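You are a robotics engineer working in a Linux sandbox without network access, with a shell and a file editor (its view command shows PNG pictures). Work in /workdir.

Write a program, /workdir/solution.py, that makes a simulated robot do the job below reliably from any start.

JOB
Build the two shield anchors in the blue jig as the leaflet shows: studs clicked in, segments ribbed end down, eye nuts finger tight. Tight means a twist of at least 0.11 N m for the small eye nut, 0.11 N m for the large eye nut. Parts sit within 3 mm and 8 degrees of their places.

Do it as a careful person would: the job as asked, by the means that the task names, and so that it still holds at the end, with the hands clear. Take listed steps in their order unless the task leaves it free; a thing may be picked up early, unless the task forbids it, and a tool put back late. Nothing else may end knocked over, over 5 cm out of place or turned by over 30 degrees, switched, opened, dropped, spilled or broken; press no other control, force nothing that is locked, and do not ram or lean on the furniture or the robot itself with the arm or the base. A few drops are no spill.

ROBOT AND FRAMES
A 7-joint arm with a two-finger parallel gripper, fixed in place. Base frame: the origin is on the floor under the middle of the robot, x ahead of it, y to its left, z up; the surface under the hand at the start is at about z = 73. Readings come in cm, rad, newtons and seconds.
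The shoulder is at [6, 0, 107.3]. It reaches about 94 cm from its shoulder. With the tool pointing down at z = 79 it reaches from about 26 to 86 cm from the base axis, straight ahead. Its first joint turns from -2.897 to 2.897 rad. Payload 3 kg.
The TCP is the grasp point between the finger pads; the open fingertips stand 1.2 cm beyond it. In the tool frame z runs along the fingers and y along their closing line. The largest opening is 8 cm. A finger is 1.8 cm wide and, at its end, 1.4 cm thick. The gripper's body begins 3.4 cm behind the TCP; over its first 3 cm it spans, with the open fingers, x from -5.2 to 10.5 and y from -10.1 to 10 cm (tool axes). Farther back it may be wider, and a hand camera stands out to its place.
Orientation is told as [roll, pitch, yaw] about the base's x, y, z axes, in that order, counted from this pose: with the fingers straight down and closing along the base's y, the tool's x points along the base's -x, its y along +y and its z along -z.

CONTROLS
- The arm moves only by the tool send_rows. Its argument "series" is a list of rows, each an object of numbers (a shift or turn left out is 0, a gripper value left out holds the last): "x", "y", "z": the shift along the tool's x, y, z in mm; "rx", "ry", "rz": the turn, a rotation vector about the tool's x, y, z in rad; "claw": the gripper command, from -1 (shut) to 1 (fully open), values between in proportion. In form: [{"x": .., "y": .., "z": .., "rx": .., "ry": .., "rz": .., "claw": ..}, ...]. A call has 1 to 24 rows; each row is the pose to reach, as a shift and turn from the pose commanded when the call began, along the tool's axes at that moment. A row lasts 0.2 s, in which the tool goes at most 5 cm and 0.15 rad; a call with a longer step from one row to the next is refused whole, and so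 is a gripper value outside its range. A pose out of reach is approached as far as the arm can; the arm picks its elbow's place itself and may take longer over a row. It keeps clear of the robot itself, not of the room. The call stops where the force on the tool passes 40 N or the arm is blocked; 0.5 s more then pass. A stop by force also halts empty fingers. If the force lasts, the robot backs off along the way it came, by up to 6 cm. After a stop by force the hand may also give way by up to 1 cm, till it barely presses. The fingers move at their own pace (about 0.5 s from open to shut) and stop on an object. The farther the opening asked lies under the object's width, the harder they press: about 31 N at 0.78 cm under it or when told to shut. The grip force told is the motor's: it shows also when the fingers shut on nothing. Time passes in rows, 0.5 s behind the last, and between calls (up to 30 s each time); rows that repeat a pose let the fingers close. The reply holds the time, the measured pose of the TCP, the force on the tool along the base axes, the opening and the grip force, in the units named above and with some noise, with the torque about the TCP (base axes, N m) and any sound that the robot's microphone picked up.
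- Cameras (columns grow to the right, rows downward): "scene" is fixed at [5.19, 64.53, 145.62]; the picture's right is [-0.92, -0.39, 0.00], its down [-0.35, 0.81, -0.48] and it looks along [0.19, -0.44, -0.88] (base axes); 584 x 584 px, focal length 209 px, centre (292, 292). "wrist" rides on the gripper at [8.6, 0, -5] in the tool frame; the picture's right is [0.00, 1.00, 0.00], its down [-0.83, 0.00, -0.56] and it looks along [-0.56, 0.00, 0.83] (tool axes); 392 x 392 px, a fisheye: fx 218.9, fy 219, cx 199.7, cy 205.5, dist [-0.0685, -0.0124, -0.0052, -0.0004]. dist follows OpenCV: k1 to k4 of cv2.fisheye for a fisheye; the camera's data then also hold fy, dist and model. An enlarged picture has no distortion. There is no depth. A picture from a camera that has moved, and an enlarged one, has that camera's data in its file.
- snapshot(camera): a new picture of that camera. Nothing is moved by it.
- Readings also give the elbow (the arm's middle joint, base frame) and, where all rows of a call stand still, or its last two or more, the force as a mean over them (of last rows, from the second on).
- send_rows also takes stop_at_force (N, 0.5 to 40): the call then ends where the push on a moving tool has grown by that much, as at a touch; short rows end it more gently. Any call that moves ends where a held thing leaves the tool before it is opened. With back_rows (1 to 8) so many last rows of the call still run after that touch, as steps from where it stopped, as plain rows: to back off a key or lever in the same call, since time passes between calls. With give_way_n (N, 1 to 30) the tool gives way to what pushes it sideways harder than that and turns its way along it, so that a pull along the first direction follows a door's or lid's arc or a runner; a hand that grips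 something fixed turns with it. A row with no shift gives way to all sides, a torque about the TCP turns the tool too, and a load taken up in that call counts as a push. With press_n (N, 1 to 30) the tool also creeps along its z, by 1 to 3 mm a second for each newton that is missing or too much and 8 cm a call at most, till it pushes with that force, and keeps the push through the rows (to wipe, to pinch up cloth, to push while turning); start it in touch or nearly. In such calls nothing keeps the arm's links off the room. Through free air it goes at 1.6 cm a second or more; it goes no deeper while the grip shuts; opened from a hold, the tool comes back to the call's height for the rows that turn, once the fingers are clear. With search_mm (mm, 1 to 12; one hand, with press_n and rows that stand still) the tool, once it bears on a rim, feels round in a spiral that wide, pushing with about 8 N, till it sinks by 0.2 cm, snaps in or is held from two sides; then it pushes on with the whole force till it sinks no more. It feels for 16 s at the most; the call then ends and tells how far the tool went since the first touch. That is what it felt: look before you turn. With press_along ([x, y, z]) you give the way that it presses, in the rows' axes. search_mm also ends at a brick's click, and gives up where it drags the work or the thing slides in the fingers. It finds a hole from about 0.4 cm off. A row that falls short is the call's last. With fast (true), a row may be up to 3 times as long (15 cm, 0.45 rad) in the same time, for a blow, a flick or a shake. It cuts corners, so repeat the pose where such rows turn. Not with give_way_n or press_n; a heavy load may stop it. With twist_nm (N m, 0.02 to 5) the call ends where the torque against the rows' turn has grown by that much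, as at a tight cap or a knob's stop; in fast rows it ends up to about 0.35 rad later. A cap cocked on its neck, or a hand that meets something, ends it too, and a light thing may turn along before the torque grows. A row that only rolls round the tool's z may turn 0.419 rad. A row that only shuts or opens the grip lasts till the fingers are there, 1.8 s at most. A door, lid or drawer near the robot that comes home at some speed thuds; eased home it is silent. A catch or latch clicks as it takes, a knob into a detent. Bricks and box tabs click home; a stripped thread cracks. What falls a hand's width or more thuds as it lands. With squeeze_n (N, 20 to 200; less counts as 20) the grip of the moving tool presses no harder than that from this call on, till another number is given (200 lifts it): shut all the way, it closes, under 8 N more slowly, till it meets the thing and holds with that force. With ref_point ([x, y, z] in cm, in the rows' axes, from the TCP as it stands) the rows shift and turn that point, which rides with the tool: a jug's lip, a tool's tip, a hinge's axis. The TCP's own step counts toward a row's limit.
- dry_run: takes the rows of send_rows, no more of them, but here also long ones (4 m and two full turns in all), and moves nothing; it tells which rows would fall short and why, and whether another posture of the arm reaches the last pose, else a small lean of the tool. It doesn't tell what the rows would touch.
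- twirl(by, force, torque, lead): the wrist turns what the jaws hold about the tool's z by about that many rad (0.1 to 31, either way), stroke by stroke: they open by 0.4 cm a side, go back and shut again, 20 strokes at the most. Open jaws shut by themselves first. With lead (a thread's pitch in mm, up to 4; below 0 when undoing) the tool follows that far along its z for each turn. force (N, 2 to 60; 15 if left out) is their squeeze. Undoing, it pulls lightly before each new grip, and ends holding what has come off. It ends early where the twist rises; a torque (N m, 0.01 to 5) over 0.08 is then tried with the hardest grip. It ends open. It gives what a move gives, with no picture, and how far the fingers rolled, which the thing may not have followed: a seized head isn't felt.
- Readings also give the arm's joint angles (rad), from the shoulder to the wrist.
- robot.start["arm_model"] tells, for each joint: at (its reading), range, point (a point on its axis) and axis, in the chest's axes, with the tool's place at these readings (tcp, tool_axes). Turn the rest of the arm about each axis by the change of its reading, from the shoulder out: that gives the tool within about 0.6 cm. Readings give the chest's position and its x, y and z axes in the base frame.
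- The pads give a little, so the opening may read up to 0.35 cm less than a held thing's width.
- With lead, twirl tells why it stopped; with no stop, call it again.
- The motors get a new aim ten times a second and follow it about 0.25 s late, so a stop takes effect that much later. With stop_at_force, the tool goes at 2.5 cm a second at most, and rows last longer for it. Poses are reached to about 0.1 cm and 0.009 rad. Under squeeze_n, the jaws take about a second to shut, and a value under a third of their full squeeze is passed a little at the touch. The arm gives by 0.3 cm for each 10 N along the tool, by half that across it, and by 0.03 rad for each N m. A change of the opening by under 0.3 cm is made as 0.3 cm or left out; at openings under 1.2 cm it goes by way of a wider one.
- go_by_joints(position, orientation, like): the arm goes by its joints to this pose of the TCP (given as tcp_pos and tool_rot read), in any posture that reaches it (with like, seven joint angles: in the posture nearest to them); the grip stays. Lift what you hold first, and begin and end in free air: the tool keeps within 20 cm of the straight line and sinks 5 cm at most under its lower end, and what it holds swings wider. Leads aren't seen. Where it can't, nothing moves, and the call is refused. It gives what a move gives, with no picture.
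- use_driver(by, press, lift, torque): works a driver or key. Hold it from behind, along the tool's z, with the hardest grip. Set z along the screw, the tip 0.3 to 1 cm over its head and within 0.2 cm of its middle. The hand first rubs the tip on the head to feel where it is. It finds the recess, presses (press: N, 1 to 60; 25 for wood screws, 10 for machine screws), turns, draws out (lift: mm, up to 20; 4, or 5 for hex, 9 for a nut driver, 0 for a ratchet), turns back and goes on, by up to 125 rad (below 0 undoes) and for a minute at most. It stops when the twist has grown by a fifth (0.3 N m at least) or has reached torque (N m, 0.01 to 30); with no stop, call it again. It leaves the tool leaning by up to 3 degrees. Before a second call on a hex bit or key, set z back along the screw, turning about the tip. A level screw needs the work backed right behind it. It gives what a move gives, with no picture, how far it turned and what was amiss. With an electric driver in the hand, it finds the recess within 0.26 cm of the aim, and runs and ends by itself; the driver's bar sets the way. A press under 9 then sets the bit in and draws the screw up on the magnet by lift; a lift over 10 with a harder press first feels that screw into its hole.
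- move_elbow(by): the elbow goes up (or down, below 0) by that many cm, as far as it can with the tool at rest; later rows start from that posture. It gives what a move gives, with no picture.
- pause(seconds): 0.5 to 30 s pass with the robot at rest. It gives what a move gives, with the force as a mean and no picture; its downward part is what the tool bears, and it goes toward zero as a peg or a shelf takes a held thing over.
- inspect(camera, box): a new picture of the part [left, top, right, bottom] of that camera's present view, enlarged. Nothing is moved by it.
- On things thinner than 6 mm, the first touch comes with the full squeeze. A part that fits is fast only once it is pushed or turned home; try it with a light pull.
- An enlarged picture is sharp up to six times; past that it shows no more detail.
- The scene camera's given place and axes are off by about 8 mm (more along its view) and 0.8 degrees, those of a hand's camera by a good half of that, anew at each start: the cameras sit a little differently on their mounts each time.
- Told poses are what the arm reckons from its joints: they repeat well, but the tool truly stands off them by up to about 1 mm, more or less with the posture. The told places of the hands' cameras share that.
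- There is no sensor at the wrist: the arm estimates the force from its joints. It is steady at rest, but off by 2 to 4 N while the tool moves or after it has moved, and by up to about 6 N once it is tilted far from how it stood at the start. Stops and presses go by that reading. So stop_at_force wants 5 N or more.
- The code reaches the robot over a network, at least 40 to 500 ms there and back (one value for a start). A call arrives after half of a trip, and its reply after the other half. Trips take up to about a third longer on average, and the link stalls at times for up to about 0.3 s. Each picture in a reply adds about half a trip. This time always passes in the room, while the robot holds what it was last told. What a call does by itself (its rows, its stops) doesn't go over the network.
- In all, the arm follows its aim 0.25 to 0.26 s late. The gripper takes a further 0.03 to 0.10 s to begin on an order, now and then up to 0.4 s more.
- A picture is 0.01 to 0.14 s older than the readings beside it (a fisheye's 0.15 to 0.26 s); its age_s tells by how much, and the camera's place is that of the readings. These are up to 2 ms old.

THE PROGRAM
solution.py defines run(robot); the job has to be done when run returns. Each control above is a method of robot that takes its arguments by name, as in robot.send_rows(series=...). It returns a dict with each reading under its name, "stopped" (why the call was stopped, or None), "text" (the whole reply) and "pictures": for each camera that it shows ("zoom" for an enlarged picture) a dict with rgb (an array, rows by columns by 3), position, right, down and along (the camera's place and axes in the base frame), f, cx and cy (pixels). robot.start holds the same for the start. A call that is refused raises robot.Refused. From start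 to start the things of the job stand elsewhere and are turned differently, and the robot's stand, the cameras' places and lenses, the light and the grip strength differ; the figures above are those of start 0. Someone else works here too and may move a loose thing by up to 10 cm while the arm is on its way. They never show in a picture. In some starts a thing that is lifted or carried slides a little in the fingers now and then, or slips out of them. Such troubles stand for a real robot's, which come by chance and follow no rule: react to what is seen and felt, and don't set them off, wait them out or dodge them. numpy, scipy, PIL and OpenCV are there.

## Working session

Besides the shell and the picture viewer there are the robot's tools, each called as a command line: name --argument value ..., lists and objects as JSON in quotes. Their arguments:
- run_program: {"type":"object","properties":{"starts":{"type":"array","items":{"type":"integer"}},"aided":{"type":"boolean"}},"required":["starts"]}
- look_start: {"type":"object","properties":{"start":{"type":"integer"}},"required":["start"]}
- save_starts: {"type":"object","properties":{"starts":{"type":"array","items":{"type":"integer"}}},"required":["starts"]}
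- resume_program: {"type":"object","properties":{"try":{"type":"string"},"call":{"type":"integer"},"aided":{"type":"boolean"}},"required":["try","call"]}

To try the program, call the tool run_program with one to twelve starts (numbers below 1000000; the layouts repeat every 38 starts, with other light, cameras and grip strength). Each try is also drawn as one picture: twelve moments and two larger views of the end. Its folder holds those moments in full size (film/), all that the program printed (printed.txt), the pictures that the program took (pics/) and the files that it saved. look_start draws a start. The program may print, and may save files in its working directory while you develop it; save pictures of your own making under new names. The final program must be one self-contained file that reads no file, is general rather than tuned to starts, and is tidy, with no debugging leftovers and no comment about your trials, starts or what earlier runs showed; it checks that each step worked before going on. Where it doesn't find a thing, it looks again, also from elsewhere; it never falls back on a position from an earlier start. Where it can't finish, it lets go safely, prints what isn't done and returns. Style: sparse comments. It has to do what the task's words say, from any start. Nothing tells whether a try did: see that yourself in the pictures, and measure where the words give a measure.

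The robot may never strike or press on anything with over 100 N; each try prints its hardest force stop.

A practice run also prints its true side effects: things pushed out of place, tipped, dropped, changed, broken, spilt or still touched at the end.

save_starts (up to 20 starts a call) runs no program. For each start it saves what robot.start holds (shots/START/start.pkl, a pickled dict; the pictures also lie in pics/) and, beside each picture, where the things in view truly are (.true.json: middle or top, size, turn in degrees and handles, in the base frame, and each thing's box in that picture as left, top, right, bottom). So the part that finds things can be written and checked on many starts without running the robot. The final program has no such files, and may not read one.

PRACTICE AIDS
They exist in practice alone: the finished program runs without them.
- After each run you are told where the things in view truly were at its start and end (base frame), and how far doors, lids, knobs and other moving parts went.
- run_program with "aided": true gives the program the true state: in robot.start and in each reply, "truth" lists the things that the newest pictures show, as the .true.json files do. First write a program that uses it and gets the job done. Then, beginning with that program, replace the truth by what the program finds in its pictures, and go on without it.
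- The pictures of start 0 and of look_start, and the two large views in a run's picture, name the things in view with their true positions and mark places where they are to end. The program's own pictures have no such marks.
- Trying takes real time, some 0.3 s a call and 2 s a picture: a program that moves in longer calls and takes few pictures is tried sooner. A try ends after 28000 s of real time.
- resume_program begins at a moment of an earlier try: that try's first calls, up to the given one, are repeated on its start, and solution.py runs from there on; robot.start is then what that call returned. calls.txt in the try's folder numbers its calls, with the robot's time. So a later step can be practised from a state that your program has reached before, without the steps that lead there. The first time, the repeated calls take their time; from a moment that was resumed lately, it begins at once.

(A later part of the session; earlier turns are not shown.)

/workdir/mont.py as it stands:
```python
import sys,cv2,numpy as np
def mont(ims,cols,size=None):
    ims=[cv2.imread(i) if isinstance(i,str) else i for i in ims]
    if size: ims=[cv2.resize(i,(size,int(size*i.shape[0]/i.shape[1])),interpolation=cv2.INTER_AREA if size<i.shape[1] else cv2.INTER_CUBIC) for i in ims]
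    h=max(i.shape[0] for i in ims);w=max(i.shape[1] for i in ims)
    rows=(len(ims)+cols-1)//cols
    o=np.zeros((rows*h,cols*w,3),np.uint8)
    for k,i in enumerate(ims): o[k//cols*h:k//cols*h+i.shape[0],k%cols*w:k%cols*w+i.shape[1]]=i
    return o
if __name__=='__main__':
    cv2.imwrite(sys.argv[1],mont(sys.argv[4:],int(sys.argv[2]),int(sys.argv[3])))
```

View /workdir/tmp/a.png

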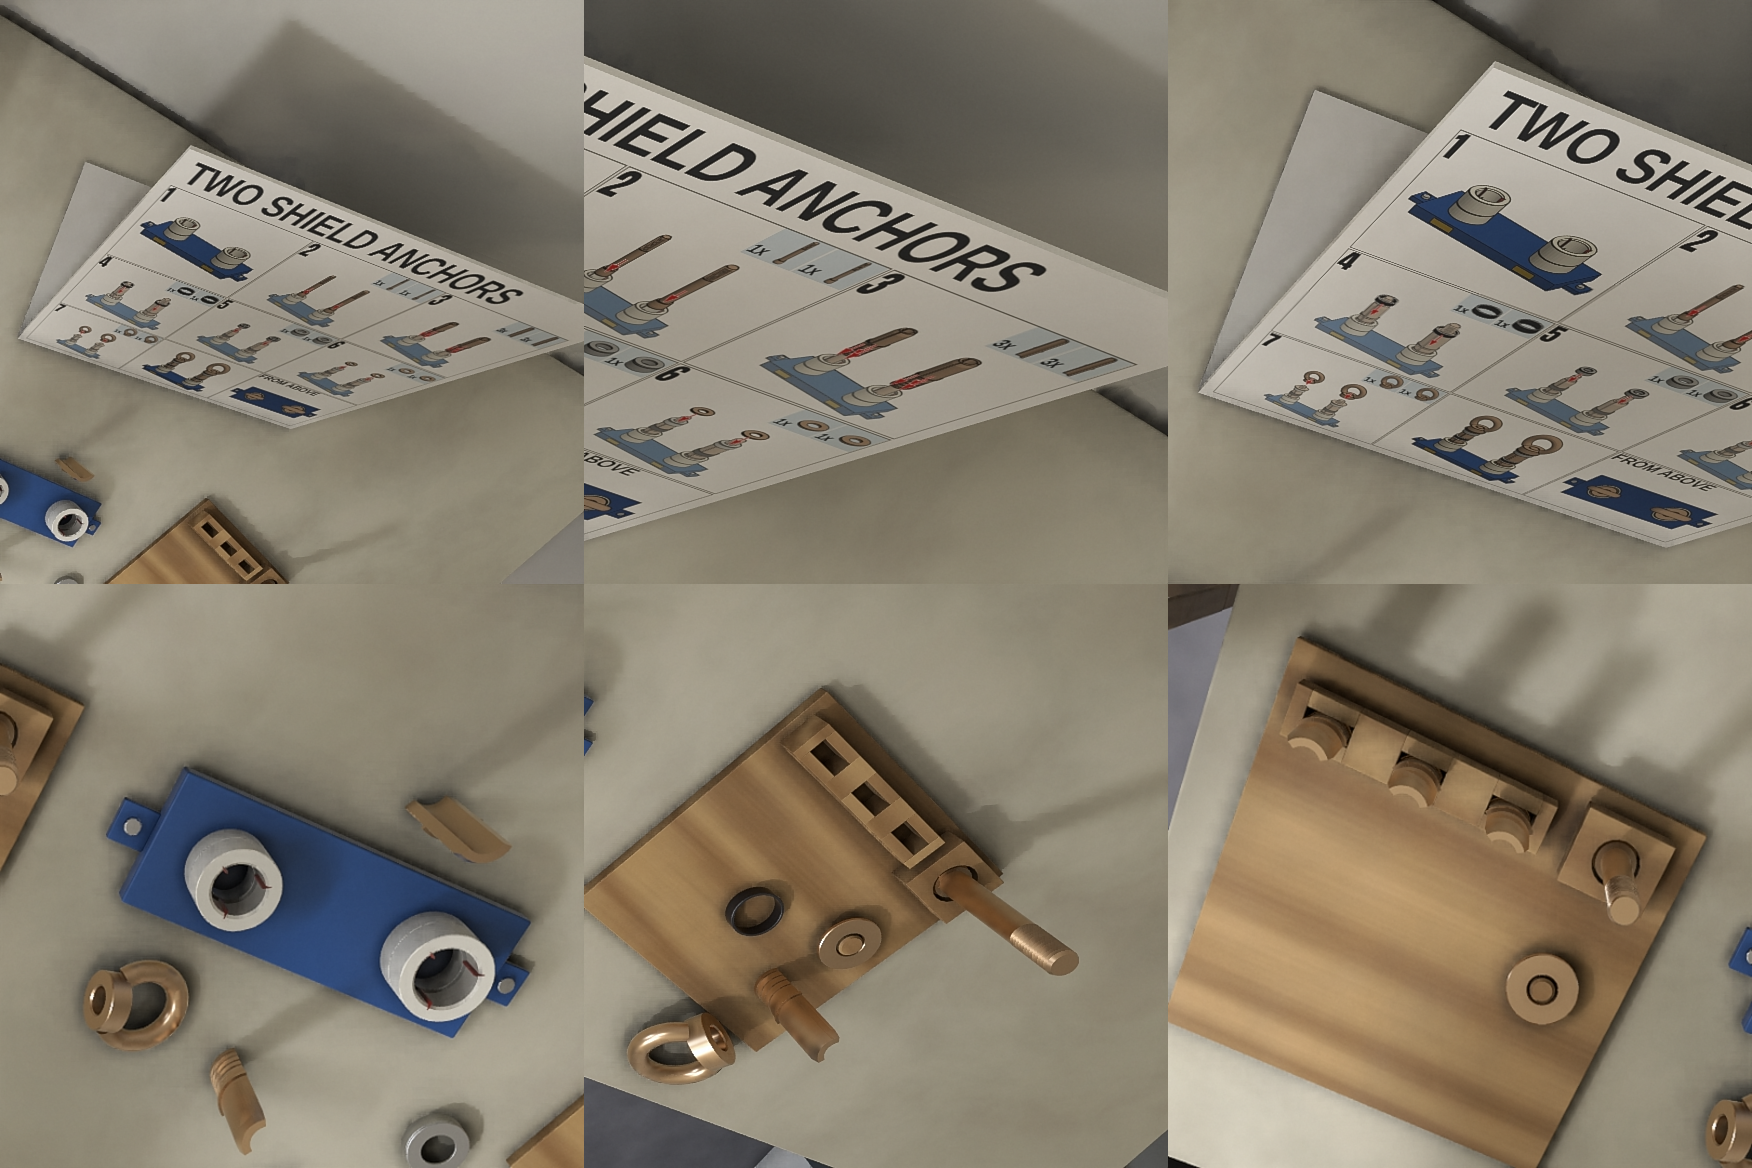

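```bash
cd /workdir; cat > survey.py <<'E'
import json,pickle,numpy as np
ab={'shield segment':'seg','spring band':'band','shield ferrule':'fer','shield washer':'wash','cone stud':'stud','eye nut':'nut'}
def things(s):
    out={}
    for c in('scene','wrist'):
        for t in json.load(open(f'shots/{s}/pics/000_{c}.true.json'))['things']:
            out[(t['name'],tuple(t.get('centre',[0])))]=t
    return list(out.values())
if __name__=='__main__':
  for s in range(38):
    d=pickle.load(open(f'shots/{s}/start.pkl','rb'))
    T=things(s)
    print(s,len(T),'tcp',d['tcp_pos'],d['tool_rot'],'cam',d['pictures']['scene']['position'],d['pictures']['scene']['f'],d['chest position'])
    if s<5:
      for t in T:
        print('   ',t['name'],t['centre'],t['size'],t['yaw'],t['tilt'],t['foot_top_z'])
E
python3 survey.py; python3 -c "
import cv2
from mont import mont
cv2.imwrite('tmp/a.png',mont([f'shots/{s}/pics/000_scene.png' for s in range(12)],4,480))
"
```

```text
0 16 tcp [40.77, 29.44, 109.38] [0.0, 0.0, 0.0] cam [  5.19  64.53 145.62] 209.3 [0.01, 0.01, 107.31]
    small shield segment [-1.1, 51.7, 77.6] [2.6, 1.0, 7.4] -2.0 0 [73.9, 81.3]
    small shield segment [3.9, 51.5, 77.6] [2.6, 1.0, 7.4] -2.0 0 [73.9, 81.3]
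    small shield segment [8.9, 51.3, 77.6] [2.6, 1.0, 7.4] -2.0 0 [73.9, 81.3]
    small spring band [0.1, 75.1, 73.5] [3.3, 3.3, 1.0] -161.0 0 [73.0, 74.0]
    small shield ferrule [44.0, 30.5, 73.6] [3.2, 3.2, 1.2] 108.0 0 [73.0, 74.2]
    small shield washer [14.1, 43.0, 74.8] [4.0, 4.0, 0.3] -2.0 0 [74.7, 75.0]
    large shield segment [36.1, 37.6, 77.3] [3.1, 1.2, 8.6] 93.0 0 [73.0, 81.6]
    large shield segment [39.2, 56.2, 77.3] [3.1, 1.2, 8.6] -148.0 0 [73.0, 81.6]
    large shield segment [73.7, 38.4, 78.2] [3.1, 1.2, 8.6] 94.0 0 [73.9, 82.5]
    large spring band [68.6, 43.5, 74.4] [3.9, 3.9, 1.0] -138.0 0 [73.9, 74.9]
    large shield ferrule [51.0, 38.1, 73.6] [3.8, 3.8, 1.2] 33.0 0 [73.0, 74.2]
    large shield washer [76.8, 44.1, 74.8] [4.6, 4.6, 0.3] -16.0 0 [74.7, 75.0]
    small cone stud [14.9, 51.0, 79.3] [2.4, 2.4, 10.8] -2.0 0 [73.9, 84.7]
    small eye nut [29.7, 39.6, 74.2] [6.3, 3.5, 6.0] 97.0 106 [71.7, 76.8]
    large cone stud [79.6, 51.6, 80.1] [3.0, 3.0, 12.3] -16.0 0 [73.9, 86.2]
    large eye nut [71.2, 29.9, 74.7] [7.8, 4.4, 7.5] -17.0 110 [71.3, 78.1]
1 16 tcp [29.19, 33.88, 98.89] [0.0, 0.0, 0.0] cam [ 22.19 -64.15 129.96] 295.0 [0.01, 0.01, 107.3]
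    small shield segment [33.7, 67.1, 77.6] [2.6, 1.0, 7.4] -42.0 0 [73.9, 81.3]
    small shield segment [37.4, 63.8, 77.6] [2.6, 1.0, 7.4] -42.0 0 [73.9, 81.3]
    small shield segment [41.1, 60.4, 77.6] [2.6, 1.0, 7.4] -42.0 0 [73.9, 81.3]
    small spring band [21.5, 42.5, 73.5] [3.3, 3.3, 1.0] 40.0 0 [73.0, 74.0]
    small shield ferrule [36.8, 43.8, 74.5] [3.2, 3.2, 1.2] 50.0 0 [73.9, 75.1]
    small shield washer [39.8, 50.7, 74.8] [4.0, 4.0, 0.3] -42.0 0 [74.7, 75.0]
    large shield segment [62.4, 37.2, 77.3] [3.1, 1.2, 8.6] -64.0 0 [73.0, 81.6]
    large shield segment [66.8, 12.7, 78.2] [3.1, 1.2, 8.6] -23.0 0 [73.9, 82.5]
    large shield segment [72.2, 13.4, 78.2] [3.1, 1.2, 8.6] -29.0 0 [73.9, 82.5]
    large spring band [46.3, 14.7, 73.5] [3.9, 3.9, 1.0] -170.0 0 [73.0, 74.0]
    large shield ferrule [48.3, 22.7, 73.6] [3.8, 3.8, 1.2] 40.0 0 [73.0, 74.2]
    large shield washer [73.1, 3.6, 74.8] [4.6, 4.6, 0.3] -29.0 0 [74.7, 75.0]
    small cone stud [45.5, 56.4, 79.3] [2.4, 2.4, 10.8] -42.0 0 [73.9, 84.7]
    small eye nut [42.9, 29.1, 74.2] [6.3, 3.5, 6.0] 138.0 106 [71.7, 76.7]
    large cone stud [77.4, 10.4, 80.1] [3.0, 3.0, 12.3] -29.0 0 [73.9, 86.2]
    large eye nut [66.5, -6.5, 75.0] [7.8, 4.4, 7.5] 29.0 113 [70.8, 79.3]
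2 16 tcp [40.34, 7.52, 109.05] [0.0, 0.0, 0.0] cam [  5.71  49.69 129.84] 275.0 [-0.01, 0.01, 107.29]
    small shield segment [35.1, 58.2, 77.6] [2.6, 1.0, 7.4] -41.0 0 [73.9, 81.3]
    small shield segment [38.9, 54.9, 77.6] [2.6, 1.0, 7.4] -41.0 0 [73.9, 81.3]
    small shield segment [42.6, 51.6, 77.6] [2.6, 1.0, 7.4] -41.0 0 [73.9, 81.3]
    small spring band [47.0, 59.3, 73.5] [3.3, 3.3, 1.0] 79.0 0 [73.0, 74.0]
    small shield ferrule [66.2, 42.5, 73.6] [3.2, 3.2, 1.2] -167.0 0 [73.0, 74.2]
    small shield washer [41.4, 41.9, 74.8] [4.0, 4.0, 0.3] -41.0 0 [74.7, 75.0]
    large shield segment [56.5, 20.9, 77.3] [3.1, 1.2, 8.6] 83.0 0 [73.0, 81.6]
    large shield segment [60.3, 3.6, 77.3] [3.1, 1.2, 8.6] -136.0 0 [73.0, 81.6]
    large shield segment [90.1, -3.6, 77.3] [3.1, 1.2, 8.6] 3.0 0 [73.0, 81.6]
    large spring band [70.3, 18.7, 74.4] [3.9, 3.9, 1.0] 111.0 0 [73.9, 74.9]
    large shield ferrule [71.4, 36.1, 73.6] [3.8, 3.8, 1.2] 132.0 0 [73.0, 74.2]
    large shield washer [82.3, 6.5, 74.8] [4.6, 4.6, 0.3] -57.0 0 [74.7, 75.0]
    small cone stud [47.1, 47.6, 79.3] [2.4, 2.4, 10.8] -41.0 0 [73.9, 84.7]
    small eye nut [58.2, 50.0, 74.2] [6.3, 3.5, 6.0] -69.0 106 [71.7, 76.7]
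    large cone stud [89.3, 10.5, 80.1] [3.0, 3.0, 12.3] -57.0 0 [73.9, 86.2]
    large eye nut [73.9, -8.0, 74.5] [7.8, 4.4, 7.5] 150.0 106 [71.4, 77.7]
3 16 tcp [51.11, -8.73, 99.11] [0.002, 0.0, -0.001] cam [  5.63  49.65 129.77] 269.7 [0.01, -0.01, 107.31]
    small shield segment [33.2, 57.5, 77.6] [2.6, 1.0, 7.4] -51.0 0 [73.9, 81.3]
    small shield segment [36.3, 53.6, 77.6] [2.6, 1.0, 7.4] -51.0 0 [73.9, 81.3]
    small shield segment [39.5, 49.7, 77.6] [2.6, 1.0, 7.4] -51.0 0 [73.9, 81.3]
    small spring band [51.1, 55.5, 73.5] [3.3, 3.3, 1.0] -24.0 0 [73.0, 74.0]
    small shield ferrule [19.0, 49.2, 74.5] [3.2, 3.2, 1.2] -49.0 0 [73.9, 75.1]
    small shield washer [36.6, 40.3, 74.8] [4.0, 4.0, 0.3] -51.0 0 [74.7, 75.0]
    large shield segment [68.6, 40.7, 77.3] [3.1, 1.2, 8.6] -76.0 0 [73.0, 81.6]
    large shield segment [72.5, 15.6, 78.2] [3.1, 1.2, 8.6] -36.0 0 [73.9, 82.5]
    large shield segment [93.4, 10.2, 77.3] [3.1, 1.2, 8.6] -51.0 0 [73.0, 81.6]
    large spring band [89.4, 1.5, 73.5] [3.9, 3.9, 1.0] 168.0 0 [73.0, 74.0]
    large shield ferrule [69.8, 33.0, 73.6] [3.8, 3.8, 1.2] -144.0 0 [73.0, 74.2]
    large shield washer [75.4, 3.8, 74.8] [4.6, 4.6, 0.3] -47.0 0 [74.7, 75.0]
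    small cone stud [43.2, 45.0, 79.3] [2.4, 2.4, 10.8] -51.0 0 [73.9, 84.7]
    small eye nut [47.6, 30.6, 74.2] [6.3, 3.5, 6.0] 141.0 106 [71.7, 76.7]
    large cone stud [81.6, 8.9, 80.1] [3.0, 3.0, 12.3] -47.0 0 [73.9, 86.2]
    large eye nut [73.8, -6.6, 74.6] [7.8, 4.4, 7.5] -41.0 102 [70.9, 78.4]
4 16 tcp [34.69, 38.99, 106.44] [-0.002, 0.001, 0.0] cam [ 40.17  64.66 145.56] 244.6 [0.0, -0.0, 107.28]
    small shield segment [23.2, 64.9, 77.6] [2.6, 1.0, 7.4] -43.0 0 [73.9, 81.3]
    small shield segment [26.8, 61.5, 77.6] [2.6, 1.0, 7.4] -43.0 0 [73.9, 81.3]
    small shield segment [30.4, 58.1, 77.6] [2.6, 1.0, 7.4] -43.0 0 [73.9, 81.3]
    small spring band [35.8, 67.7, 73.5] [3.3, 3.3, 1.0] -144.0 0 [73.0, 74.0]
    small shield ferrule [47.0, 56.4, 73.6] [3.2, 3.2, 1.2] 36.0 0 [73.0, 74.2]
    small shield washer [28.9, 48.4, 74.8] [4.0, 4.0, 0.3] -43.0 0 [74.7, 75.0]
    large shield segment [40.4, 37.3, 77.3] [3.1, 1.2, 8.6] 152.0 0 [73.0, 81.6]
    large shield segment [54.0, 7.4, 77.3] [3.1, 1.2, 8.6] -144.0 0 [73.0, 81.6]
    large shield segment [86.1, 24.6, 77.3] [3.1, 1.2, 8.6] -27.0 0 [73.0, 81.6]
    large spring band [63.0, 41.1, 73.5] [3.9, 3.9, 1.0] -167.0 0 [73.0, 74.0]
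    large shield ferrule [43.8, 24.8, 73.6] [3.8, 3.8, 1.2] 164.0 0 [73.0, 74.2]
    large shield washer [71.8, 13.1, 74.8] [4.6, 4.6, 0.3] -45.0 0 [74.7, 75.0]
    small cone stud [34.7, 53.9, 79.3] [2.4, 2.4, 10.8] -43.0 0 [73.9, 84.7]
    small eye nut [25.2, 37.2, 74.7] [6.3, 3.5, 6.0] -24.0 118 [71.7, 77.6]
    large cone stud [77.8, 18.4, 80.1] [3.0, 3.0, 12.3] -45.0 0 [73.9, 86.2]
    large eye nut [59.8, 17.4, 75.4] [7.8, 4.4, 7.5] 62.0 106 [72.3, 78.6]
5 16 tcp [38.1, 30.06, 108.52] [0.0, 0.0, 0.001] cam [  5.68  49.94 129.75] 238.9 [0.02, -0.0, 107.3]
6 16 tcp [48.28, 4.9, 101.32] [0.0, 0.0, 0.002] cam [ 22.36 -64.46 145.72] 278.0 [0.02, 0.01, 107.3]
7 16 tcp [17.62, 39.85, 99.33] [0.0, 0.0, 0.0] cam [ 40.02 -49.14 129.94] 231.9 [-0.0, -0.02, 107.3]
8 16 tcp [-2.92, 40.94, 104.95] [0.002, -0.002, 0.005] cam [ 22.13 -49.07 146.07] 264.2 [0.01, 0.01, 107.31]
9 16 tcp [45.2, -0.26, 102.74] [0.0, 0.0, 0.0] cam [  5.38  64.44 129.74] 215.0 [-0.0, 0.01, 107.29]
10 16 tcp [23.59, 29.55, 101.5] [0.0, 0.0, 0.002] cam [ 40.19 -49.04 130.16] 266.9 [-0.01, 0.0, 107.32]
11 16 tcp [34.52, 43.42, 108.12] [0.0, 0.0, 0.0] cam [ 39.84 -64.18 145.9 ] 247.1 [-0.0, -0.01, 107.29]
12 16 tcp [18.88, 43.6, 106.01] [0.0, 0.0, 0.0] cam [ 39.95  64.75 145.52] 283.7 [-0.01, 0.01, 107.29]
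13 16 tcp [35.08, -39.15, 103.89] [0.0, 0.0, 0.0] cam [  5.34  49.3  129.84] 229.9 [-0.01, 0.0, 107.31]
14 16 tcp [49.23, 18.61, 106.51] [0.0, -0.002, 0.0] cam [  5.61  64.77 145.72] 293.1 [0.0, 0.01, 107.29]
15 16 tcp [22.54, 37.69, 104.36] [0.0, 0.0, 0.0] cam [ 22.11  64.59 129.58] 206.4 [-0.01, -0.01, 107.3]
16 16 tcp [18.82, 34.65, 105.77] [0.0, 0.0, -0.002] cam [ 22.06  64.49 129.63] 211.0 [0.01, 0.02, 107.29]
17 16 tcp [41.15, 25.64, 105.22] [0.0, 0.0, 0.002] cam [ 22.02 -49.16 145.92] 268.7 [0.0, 0.01, 107.31]
18 16 tcp [40.33, 1.58, 105.49] [0.0, 0.0, 0.0] cam [  5.73  49.84 129.8 ] 239.5 [-0.01, 0.01, 107.29]
19 16 tcp [37.87, 41.2, 100.8] [0.0, 0.0, 0.0] cam [ 40.16 -49.22 145.86] 271.4 [0.01, -0.01, 107.29]
20 16 tcp [40.01, 17.95, 101.05] [0.0, 0.002, -0.002] cam [ 22.09 -49.25 129.82] 268.2 [0.0, -0.01, 107.3]
21 16 tcp [32.51, 45.54, 106.11] [0.0, 0.002, 0.002] cam [ 22.1  -49.03 146.15] 283.5 [0.03, 0.02, 107.31]
22 16 tcp [46.34, 26.12, 105.7] [0.0, 0.0, 0.0] cam [ 22.03 -64.26 145.79] 227.8 [-0.01, 0.01, 107.3]
23 16 tcp [39.99, 6.24, 107.53] [0.0, 0.0, 0.0] cam [ 22.43 -49.35 129.84] 242.8 [0.01, -0.01, 107.3]
24 16 tcp [35.89, 32.66, 107.3] [0.0, 0.0, 0.0] cam [ 40.31 -64.05 130.22] 296.0 [0.0, 0.01, 107.29]
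25 16 tcp [40.54, -10.91, 106.88] [0.0, 0.0, 0.0] cam [ 22.42  49.62 145.66] 257.7 [0.01, 0.01, 107.29]
26 16 tcp [23.4, 38.29, 101.11] [-0.002, 0.0, 0.002] cam [ 22.49  64.53 129.74] 221.3 [-0.01, 0.01, 107.32]
27 16 tcp [7.8, 39.56, 107.95] [0.0, 0.0, 0.0] cam [ 39.74 -64.11 146.04] 224.0 [0.01, -0.0, 107.29]
28 16 tcp [33.68, 34.88, 108.05] [0.0, 0.0, -0.002] cam [ 39.92 -49.25 145.81] 283.1 [-0.01, 0.01, 107.29]
29 16 tcp [43.11, 22.19, 103.69] [0.0, 0.0, 0.002] cam [ 22.18 -49.35 145.74] 220.1 [-0.01, 0.01, 107.31]
30 16 tcp [39.11, 38.87, 104.57] [0.0, 0.0, 0.0] cam [ 39.91 -64.   146.22] 230.2 [0.01, 0.0, 107.31]
31 16 tcp [35.09, 41.63, 102.61] [0.0, 0.0, 0.0] cam [ 39.97  64.76 145.52] 295.0 [-0.02, -0.01, 107.29]
32 16 tcp [17.5, 40.75, 102.06] [0.002, 0.0, 0.001] cam [ 40.08 -49.23 145.83] 286.0 [-0.0, 0.0, 107.29]
33 15 tcp [54.61, -7.05, 102.87] [-0.004, 0.0, 0.0] cam [ 22.31 -64.01 130.4 ] 233.2 [-0.0, 0.0, 107.29]
34 16 tcp [37.29, 26.28, 107.46] [0.002, 0.0, -0.002] cam [ 39.93 -64.22 145.83] 286.0 [0.0, 0.0, 107.3]
35 16 tcp [46.02, 22.48, 104.51] [0.0, 0.0, -0.001] cam [  5.66  50.02 129.72] 202.7 [-0.0, -0.01, 107.3]
36 16 tcp [14.3, 46.93, 109.0] [0.0, 0.0, 0.0] cam [ 40.12 -49.17 145.91] 263.6 [0.0, 0.0, 107.3]
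37 16 tcp [50.21, -4.6, 107.77] [0.0, -0.002, 0.0] cam [ 39.88  64.34 129.73] 195.7 [0.02, 0.0, 107.31]
```

View /workdir/tmp/a.png

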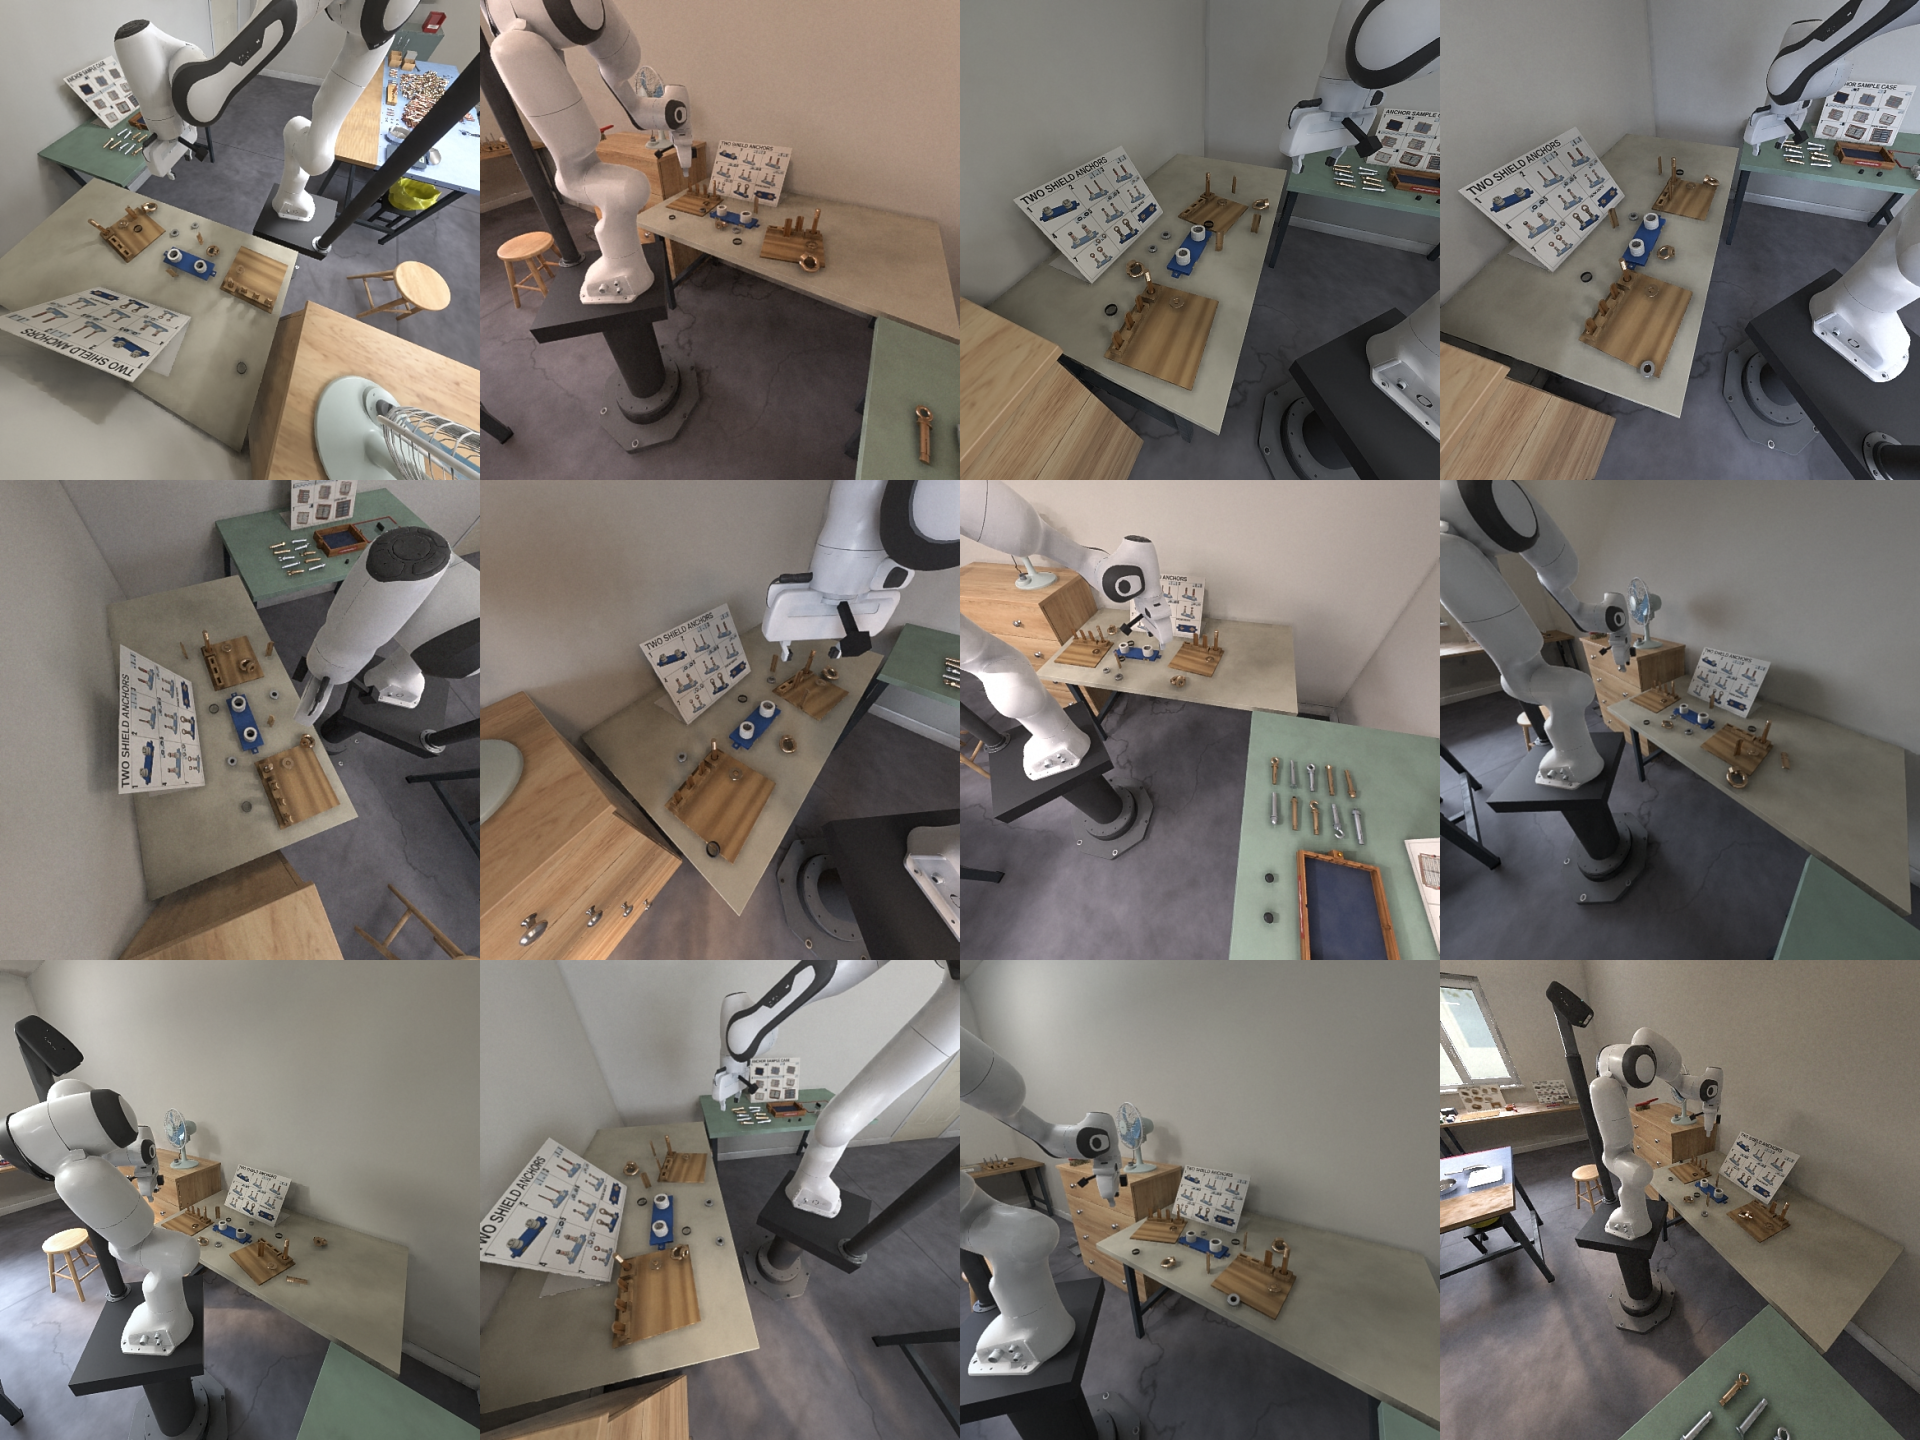

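```bash
cd /workdir; cat > s2.py <<'E'
from survey import *
import cv2
from mont import mont
ims=[]
for s in range(38):
    T=things(s)
    line=[]
    for t in T:
        n=t['name'].split(' ',1); nm=n[0][0].upper()+ab[n[1]]
        c=t['centre']; r=np.hypot(c[0]-6,c[1])
        if 'nut' in nm: line.append(f"{nm}(t{t['tilt']} z{c[2]} r{r:.0f})")
        elif t['tilt']>0: line.append(f"{nm}(TILT{t['tilt']} z{c[2]} r{r:.0f})")
        elif r>78 or r<35: line.append(f"{nm}(r{r:.0f})")
    print(s,' '.join(line))
    im=np.full((330,330,3),255,np.uint8)
    st=[t for t in T if t['name']=='small cone stud'][0];lt=[t for t in T if t['name']=='large cone stud'][0]
    a=np.array(st['centre'][:2]);b=np.array(lt['centre'][:2]);u=(b-a)/np.linalg.norm(b-a);v=np.array([-u[1],u[0]])
    def P(p):
        d=np.array(p[:2])-a
        return (int(90+d@u*3),int(100-d@v*3))
    col={'seg':(0,100,200),'band':(0,0,0),'fer':(150,150,150),'wash':(0,200,200),'stud':(0,0,255),'nut':(0,160,0)}
    for t in T:
        n=t['name'].split(' ',1)
        cv2.circle(im,P(t['centre']),int(t['size'][0]*1.5),col[ab[n[1]]],-1 if n[0]=='large' else 1)
    cv2.circle(im,P([6,0]),10,(255,0,0),2);cv2.circle(im,P([6,0]),240,(255,0,0),1)
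    cv2.putText(im,str(s),(5,20),0,.7,(0,0,0),2);cv2.rectangle(im,(0,0),(329,329),(0,0,0))
    ims.append(im)
cv2.imwrite('tmp/a.png',mont(ims,7,270))
E
python3 s2.py
```

```text
0 Lwash(r83) Snut(t106 z74.2 r46) Lstud(r90) Lnut(t110 z74.7 r72)
1 Snut(t106 z74.2 r47) Lnut(t113 z75.0 r61)
2 Lseg(r84) Snut(t106 z74.2 r72) Lstud(r84) Lnut(t106 z74.5 r68)
3 Lseg(r88) Lband(r83) Snut(t106 z74.2 r52) Lnut(t102 z74.6 r68)
4 Lseg(r84) Snut(t118 z74.7 r42) Lnut(t106 z75.4 r57)
5 Sband(TILT35 z74.3 r52) Snut(t106 z74.2 r42) Lnut(t106 z74.5 r69)
6 Lseg(r79) Snut(t106 z74.2 r80) Lstud(r81) Lnut(t106 z74.5 r52)
7 Lseg(TILT90 z73.6 r78) Snut(t106 z74.2 r41) Lnut(t106 z74.5 r56)
8 Lseg(TILT90 z73.6 r51) Snut(t106 z74.2 r46) Lnut(t106 z74.5 r80)
9 Snut(t106 z75.1 r57) Lnut(t106 z74.5 r81)
10 Lfer(TILT16 z74.1 r54) Snut(t106 z74.2 r42) Lnut(t106 z74.5 r87)
11 Snut(t106 z74.2 r34) Lnut(t106 z75.4 r55)
12 Sseg(r79) Snut(t106 z74.2 r78) Lnut(t106 z74.5 r75)
13 Sband(r32) Sfer(r34) Lfer(TILT15 z74.1 r41) Snut(t106 z75.1 r43) Lnut(t106 z74.5 r75)
14 Snut(t106 z74.2 r61) Lnut(t106 z75.4 r59)
15 Sband(r79) Lseg(r83) Lseg(r83) Snut(t106 z74.2 r73) Lnut(t106 z74.5 r78)
16 Sfer(TILT17 z74.0 r62) Lseg(r81) Snut(t106 z74.2 r52) Lnut(t106 z74.5 r80)
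17 Lseg(r81) Snut(t106 z74.2 r44) Lnut(t106 z74.5 r71)
18 Sseg(r87) Sseg(r84) Sseg(r82) Lseg(TILT92 z73.6 r55) Lseg(TILT90 z73.6 r57) Lseg(r86) Lband(r79) Sstud(r80) Snut(t106 z74.2 r57) Lnut(t106 z75.4 r62)
19 Snut(t106 z74.2 r45) Lnut(t106 z74.5 r49)
20 Sseg(r82) Sseg(r79) Sfer(r81) Lfer(TILT26 z74.3 r60) Snut(t106 z74.2 r87) Lnut(t106 z74.5 r47)
21 Snut(t106 z74.2 r76) Lnut(t106 z75.4 r45)
22 Lseg(TILT80 z74.2 r55) Lfer(r79) Snut(t118 z74.7 r45) Lnut(t110 z74.8 r76)
23 Lband(TILT21 z74.1 r65) Snut(t106 z74.2 r47) Lnut(t106 z74.5 r79)
24 Snut(t106 z75.1 r45) Lnut(t106 z74.5 r88)
25 Sband(r86) Lseg(r80) Lseg(r82) Lwash(r82) Snut(t103 z74.3 r53) Lstud(r89) Lnut(t106 z75.4 r74)
26 Lseg(r83) Lband(r84) Snut(t106 z74.2 r46) Lnut(t106 z74.5 r80)
27 Snut(t106 z74.2 r46) Lnut(t106 z75.4 r55)
28 Lseg(r88) Lband(TILT20 z74.1 r46) Snut(t106 z74.2 r75) Lnut(t106 z74.5 r76)Traceback (most recent call last):
  File "/workdir/s2.py", line 9, in <module>
    n=t['name'].split(' ',1); nm=n[0][0].upper()+ab[n[1]]
                                                 ~~^^^^^^
KeyError: 'shield parts board'
```

View /workdir/tmp/a.png

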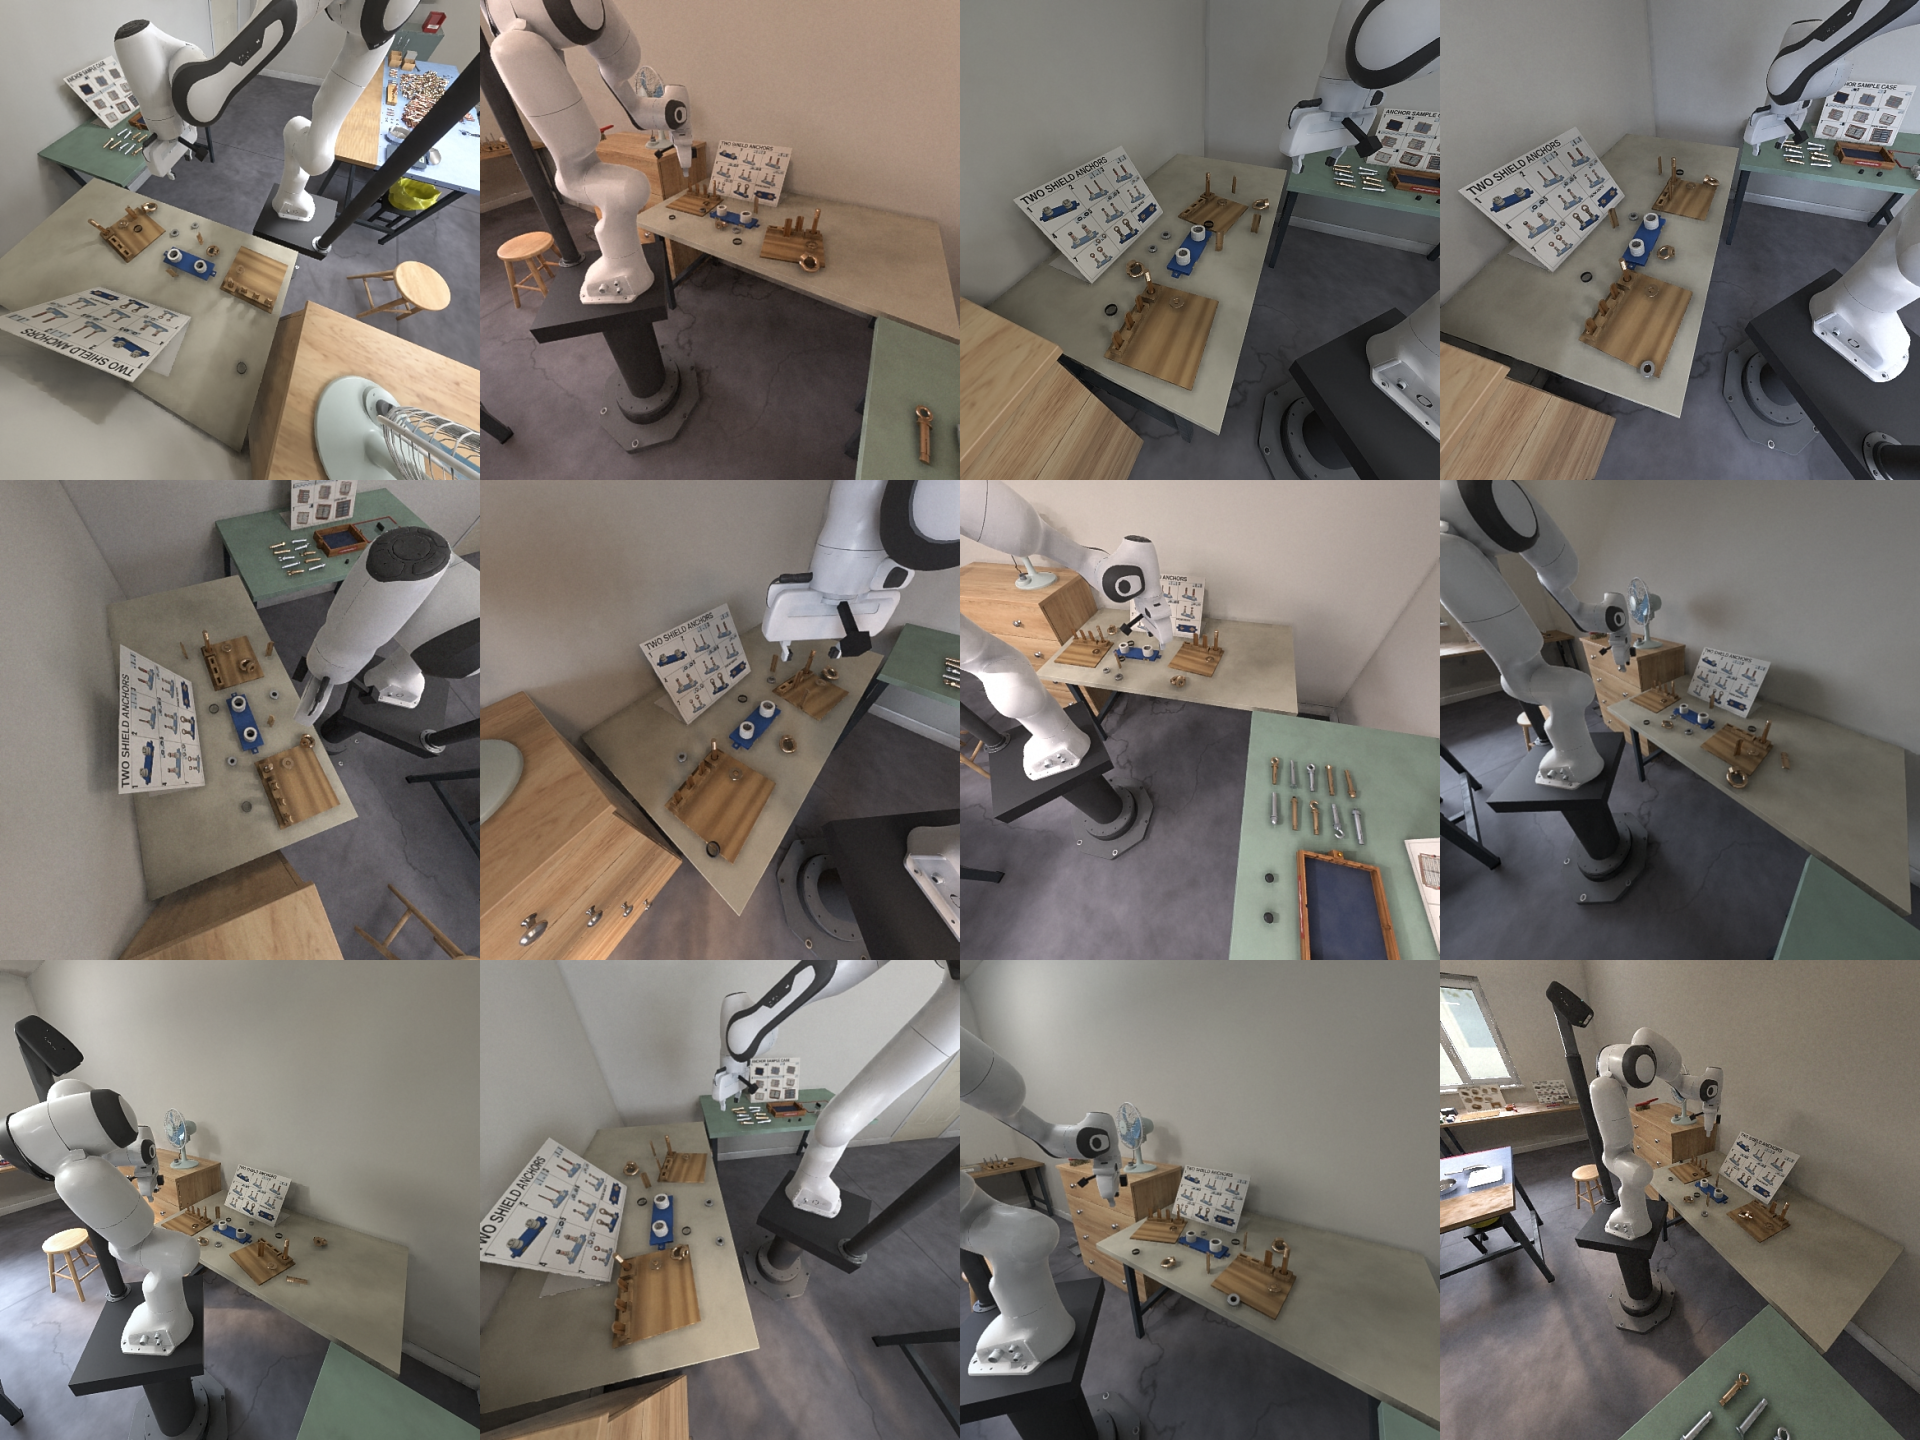

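```bash
cd /workdir; python3 -c "
from survey import *
for s in range(38):
  for t in things(s):
    if t['name'].split(' ',1)[1] not in ab: print(s,t)
"; sed -i "s/'eye nut':'nut'/'eye nut':'nut','shield parts board':'board'/" survey.py; sed -i "s/'nut':(0,160,0)/'nut':(0,160,0),'board':(255,200,200)/; s/int(t\['size'\]\[0\]\*1.5)/int(min(8,t['size'][0])*1.5)/" s2.py; python3 s2.py | tail -9
```

```text
29 {'name': 'large shield parts board', 'centre': [66.8, 11.0, 74.3], 'size': [23.0, 22.0, 2.7], 'yaw': -45.0, 'tilt': 0, 'foot_top_z': [73.0, 75.7], 'box': [93, 169, 223, 279]}
33 {'name': 'large shield parts board', 'centre': [67.8, 13.9, 74.3], 'size': [23.0, 22.0, 2.7], 'yaw': -37.0, 'tilt': 0, 'foot_top_z': [73.0, 75.7], 'box': [223, 114, 354, 259]}
29 Snut(t106 z74.2 r68) Lnut(t106 z74.5 r41)
30 Sfer(r31) Snut(t106 z74.2 r63) Lnut(t106 z74.5 r86)
31 Sseg(r78) Snut(t106 z75.1 r56) Lnut(t106 z74.5 r79)
32 Sband(TILT16 z73.9 r62) Snut(t106 z74.2 r45) Lnut(t106 z74.5 r86)
33 Lfer(TILT16 z74.1 r47) Snut(t109 z74.6 r58) Lnut(t106 z74.5 r82)
34 Sfer(TILT22 z74.2 r72) Snut(t106 z74.2 r46) Lnut(t96 z75.0 r57)
35 Sseg(r82) Sseg(r80) Snut(t106 z74.2 r50) Lnut(t106 z74.5 r78)
36 Sband(TILT34 z74.3 r58) Lband(r78) Snut(t106 z74.2 r50) Lnut(t107 z75.3 r59)
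37 Sband(r34) Lseg(r82) Snut(t106 z74.2 r62) Lnut(t109 z75.3 r60)
```

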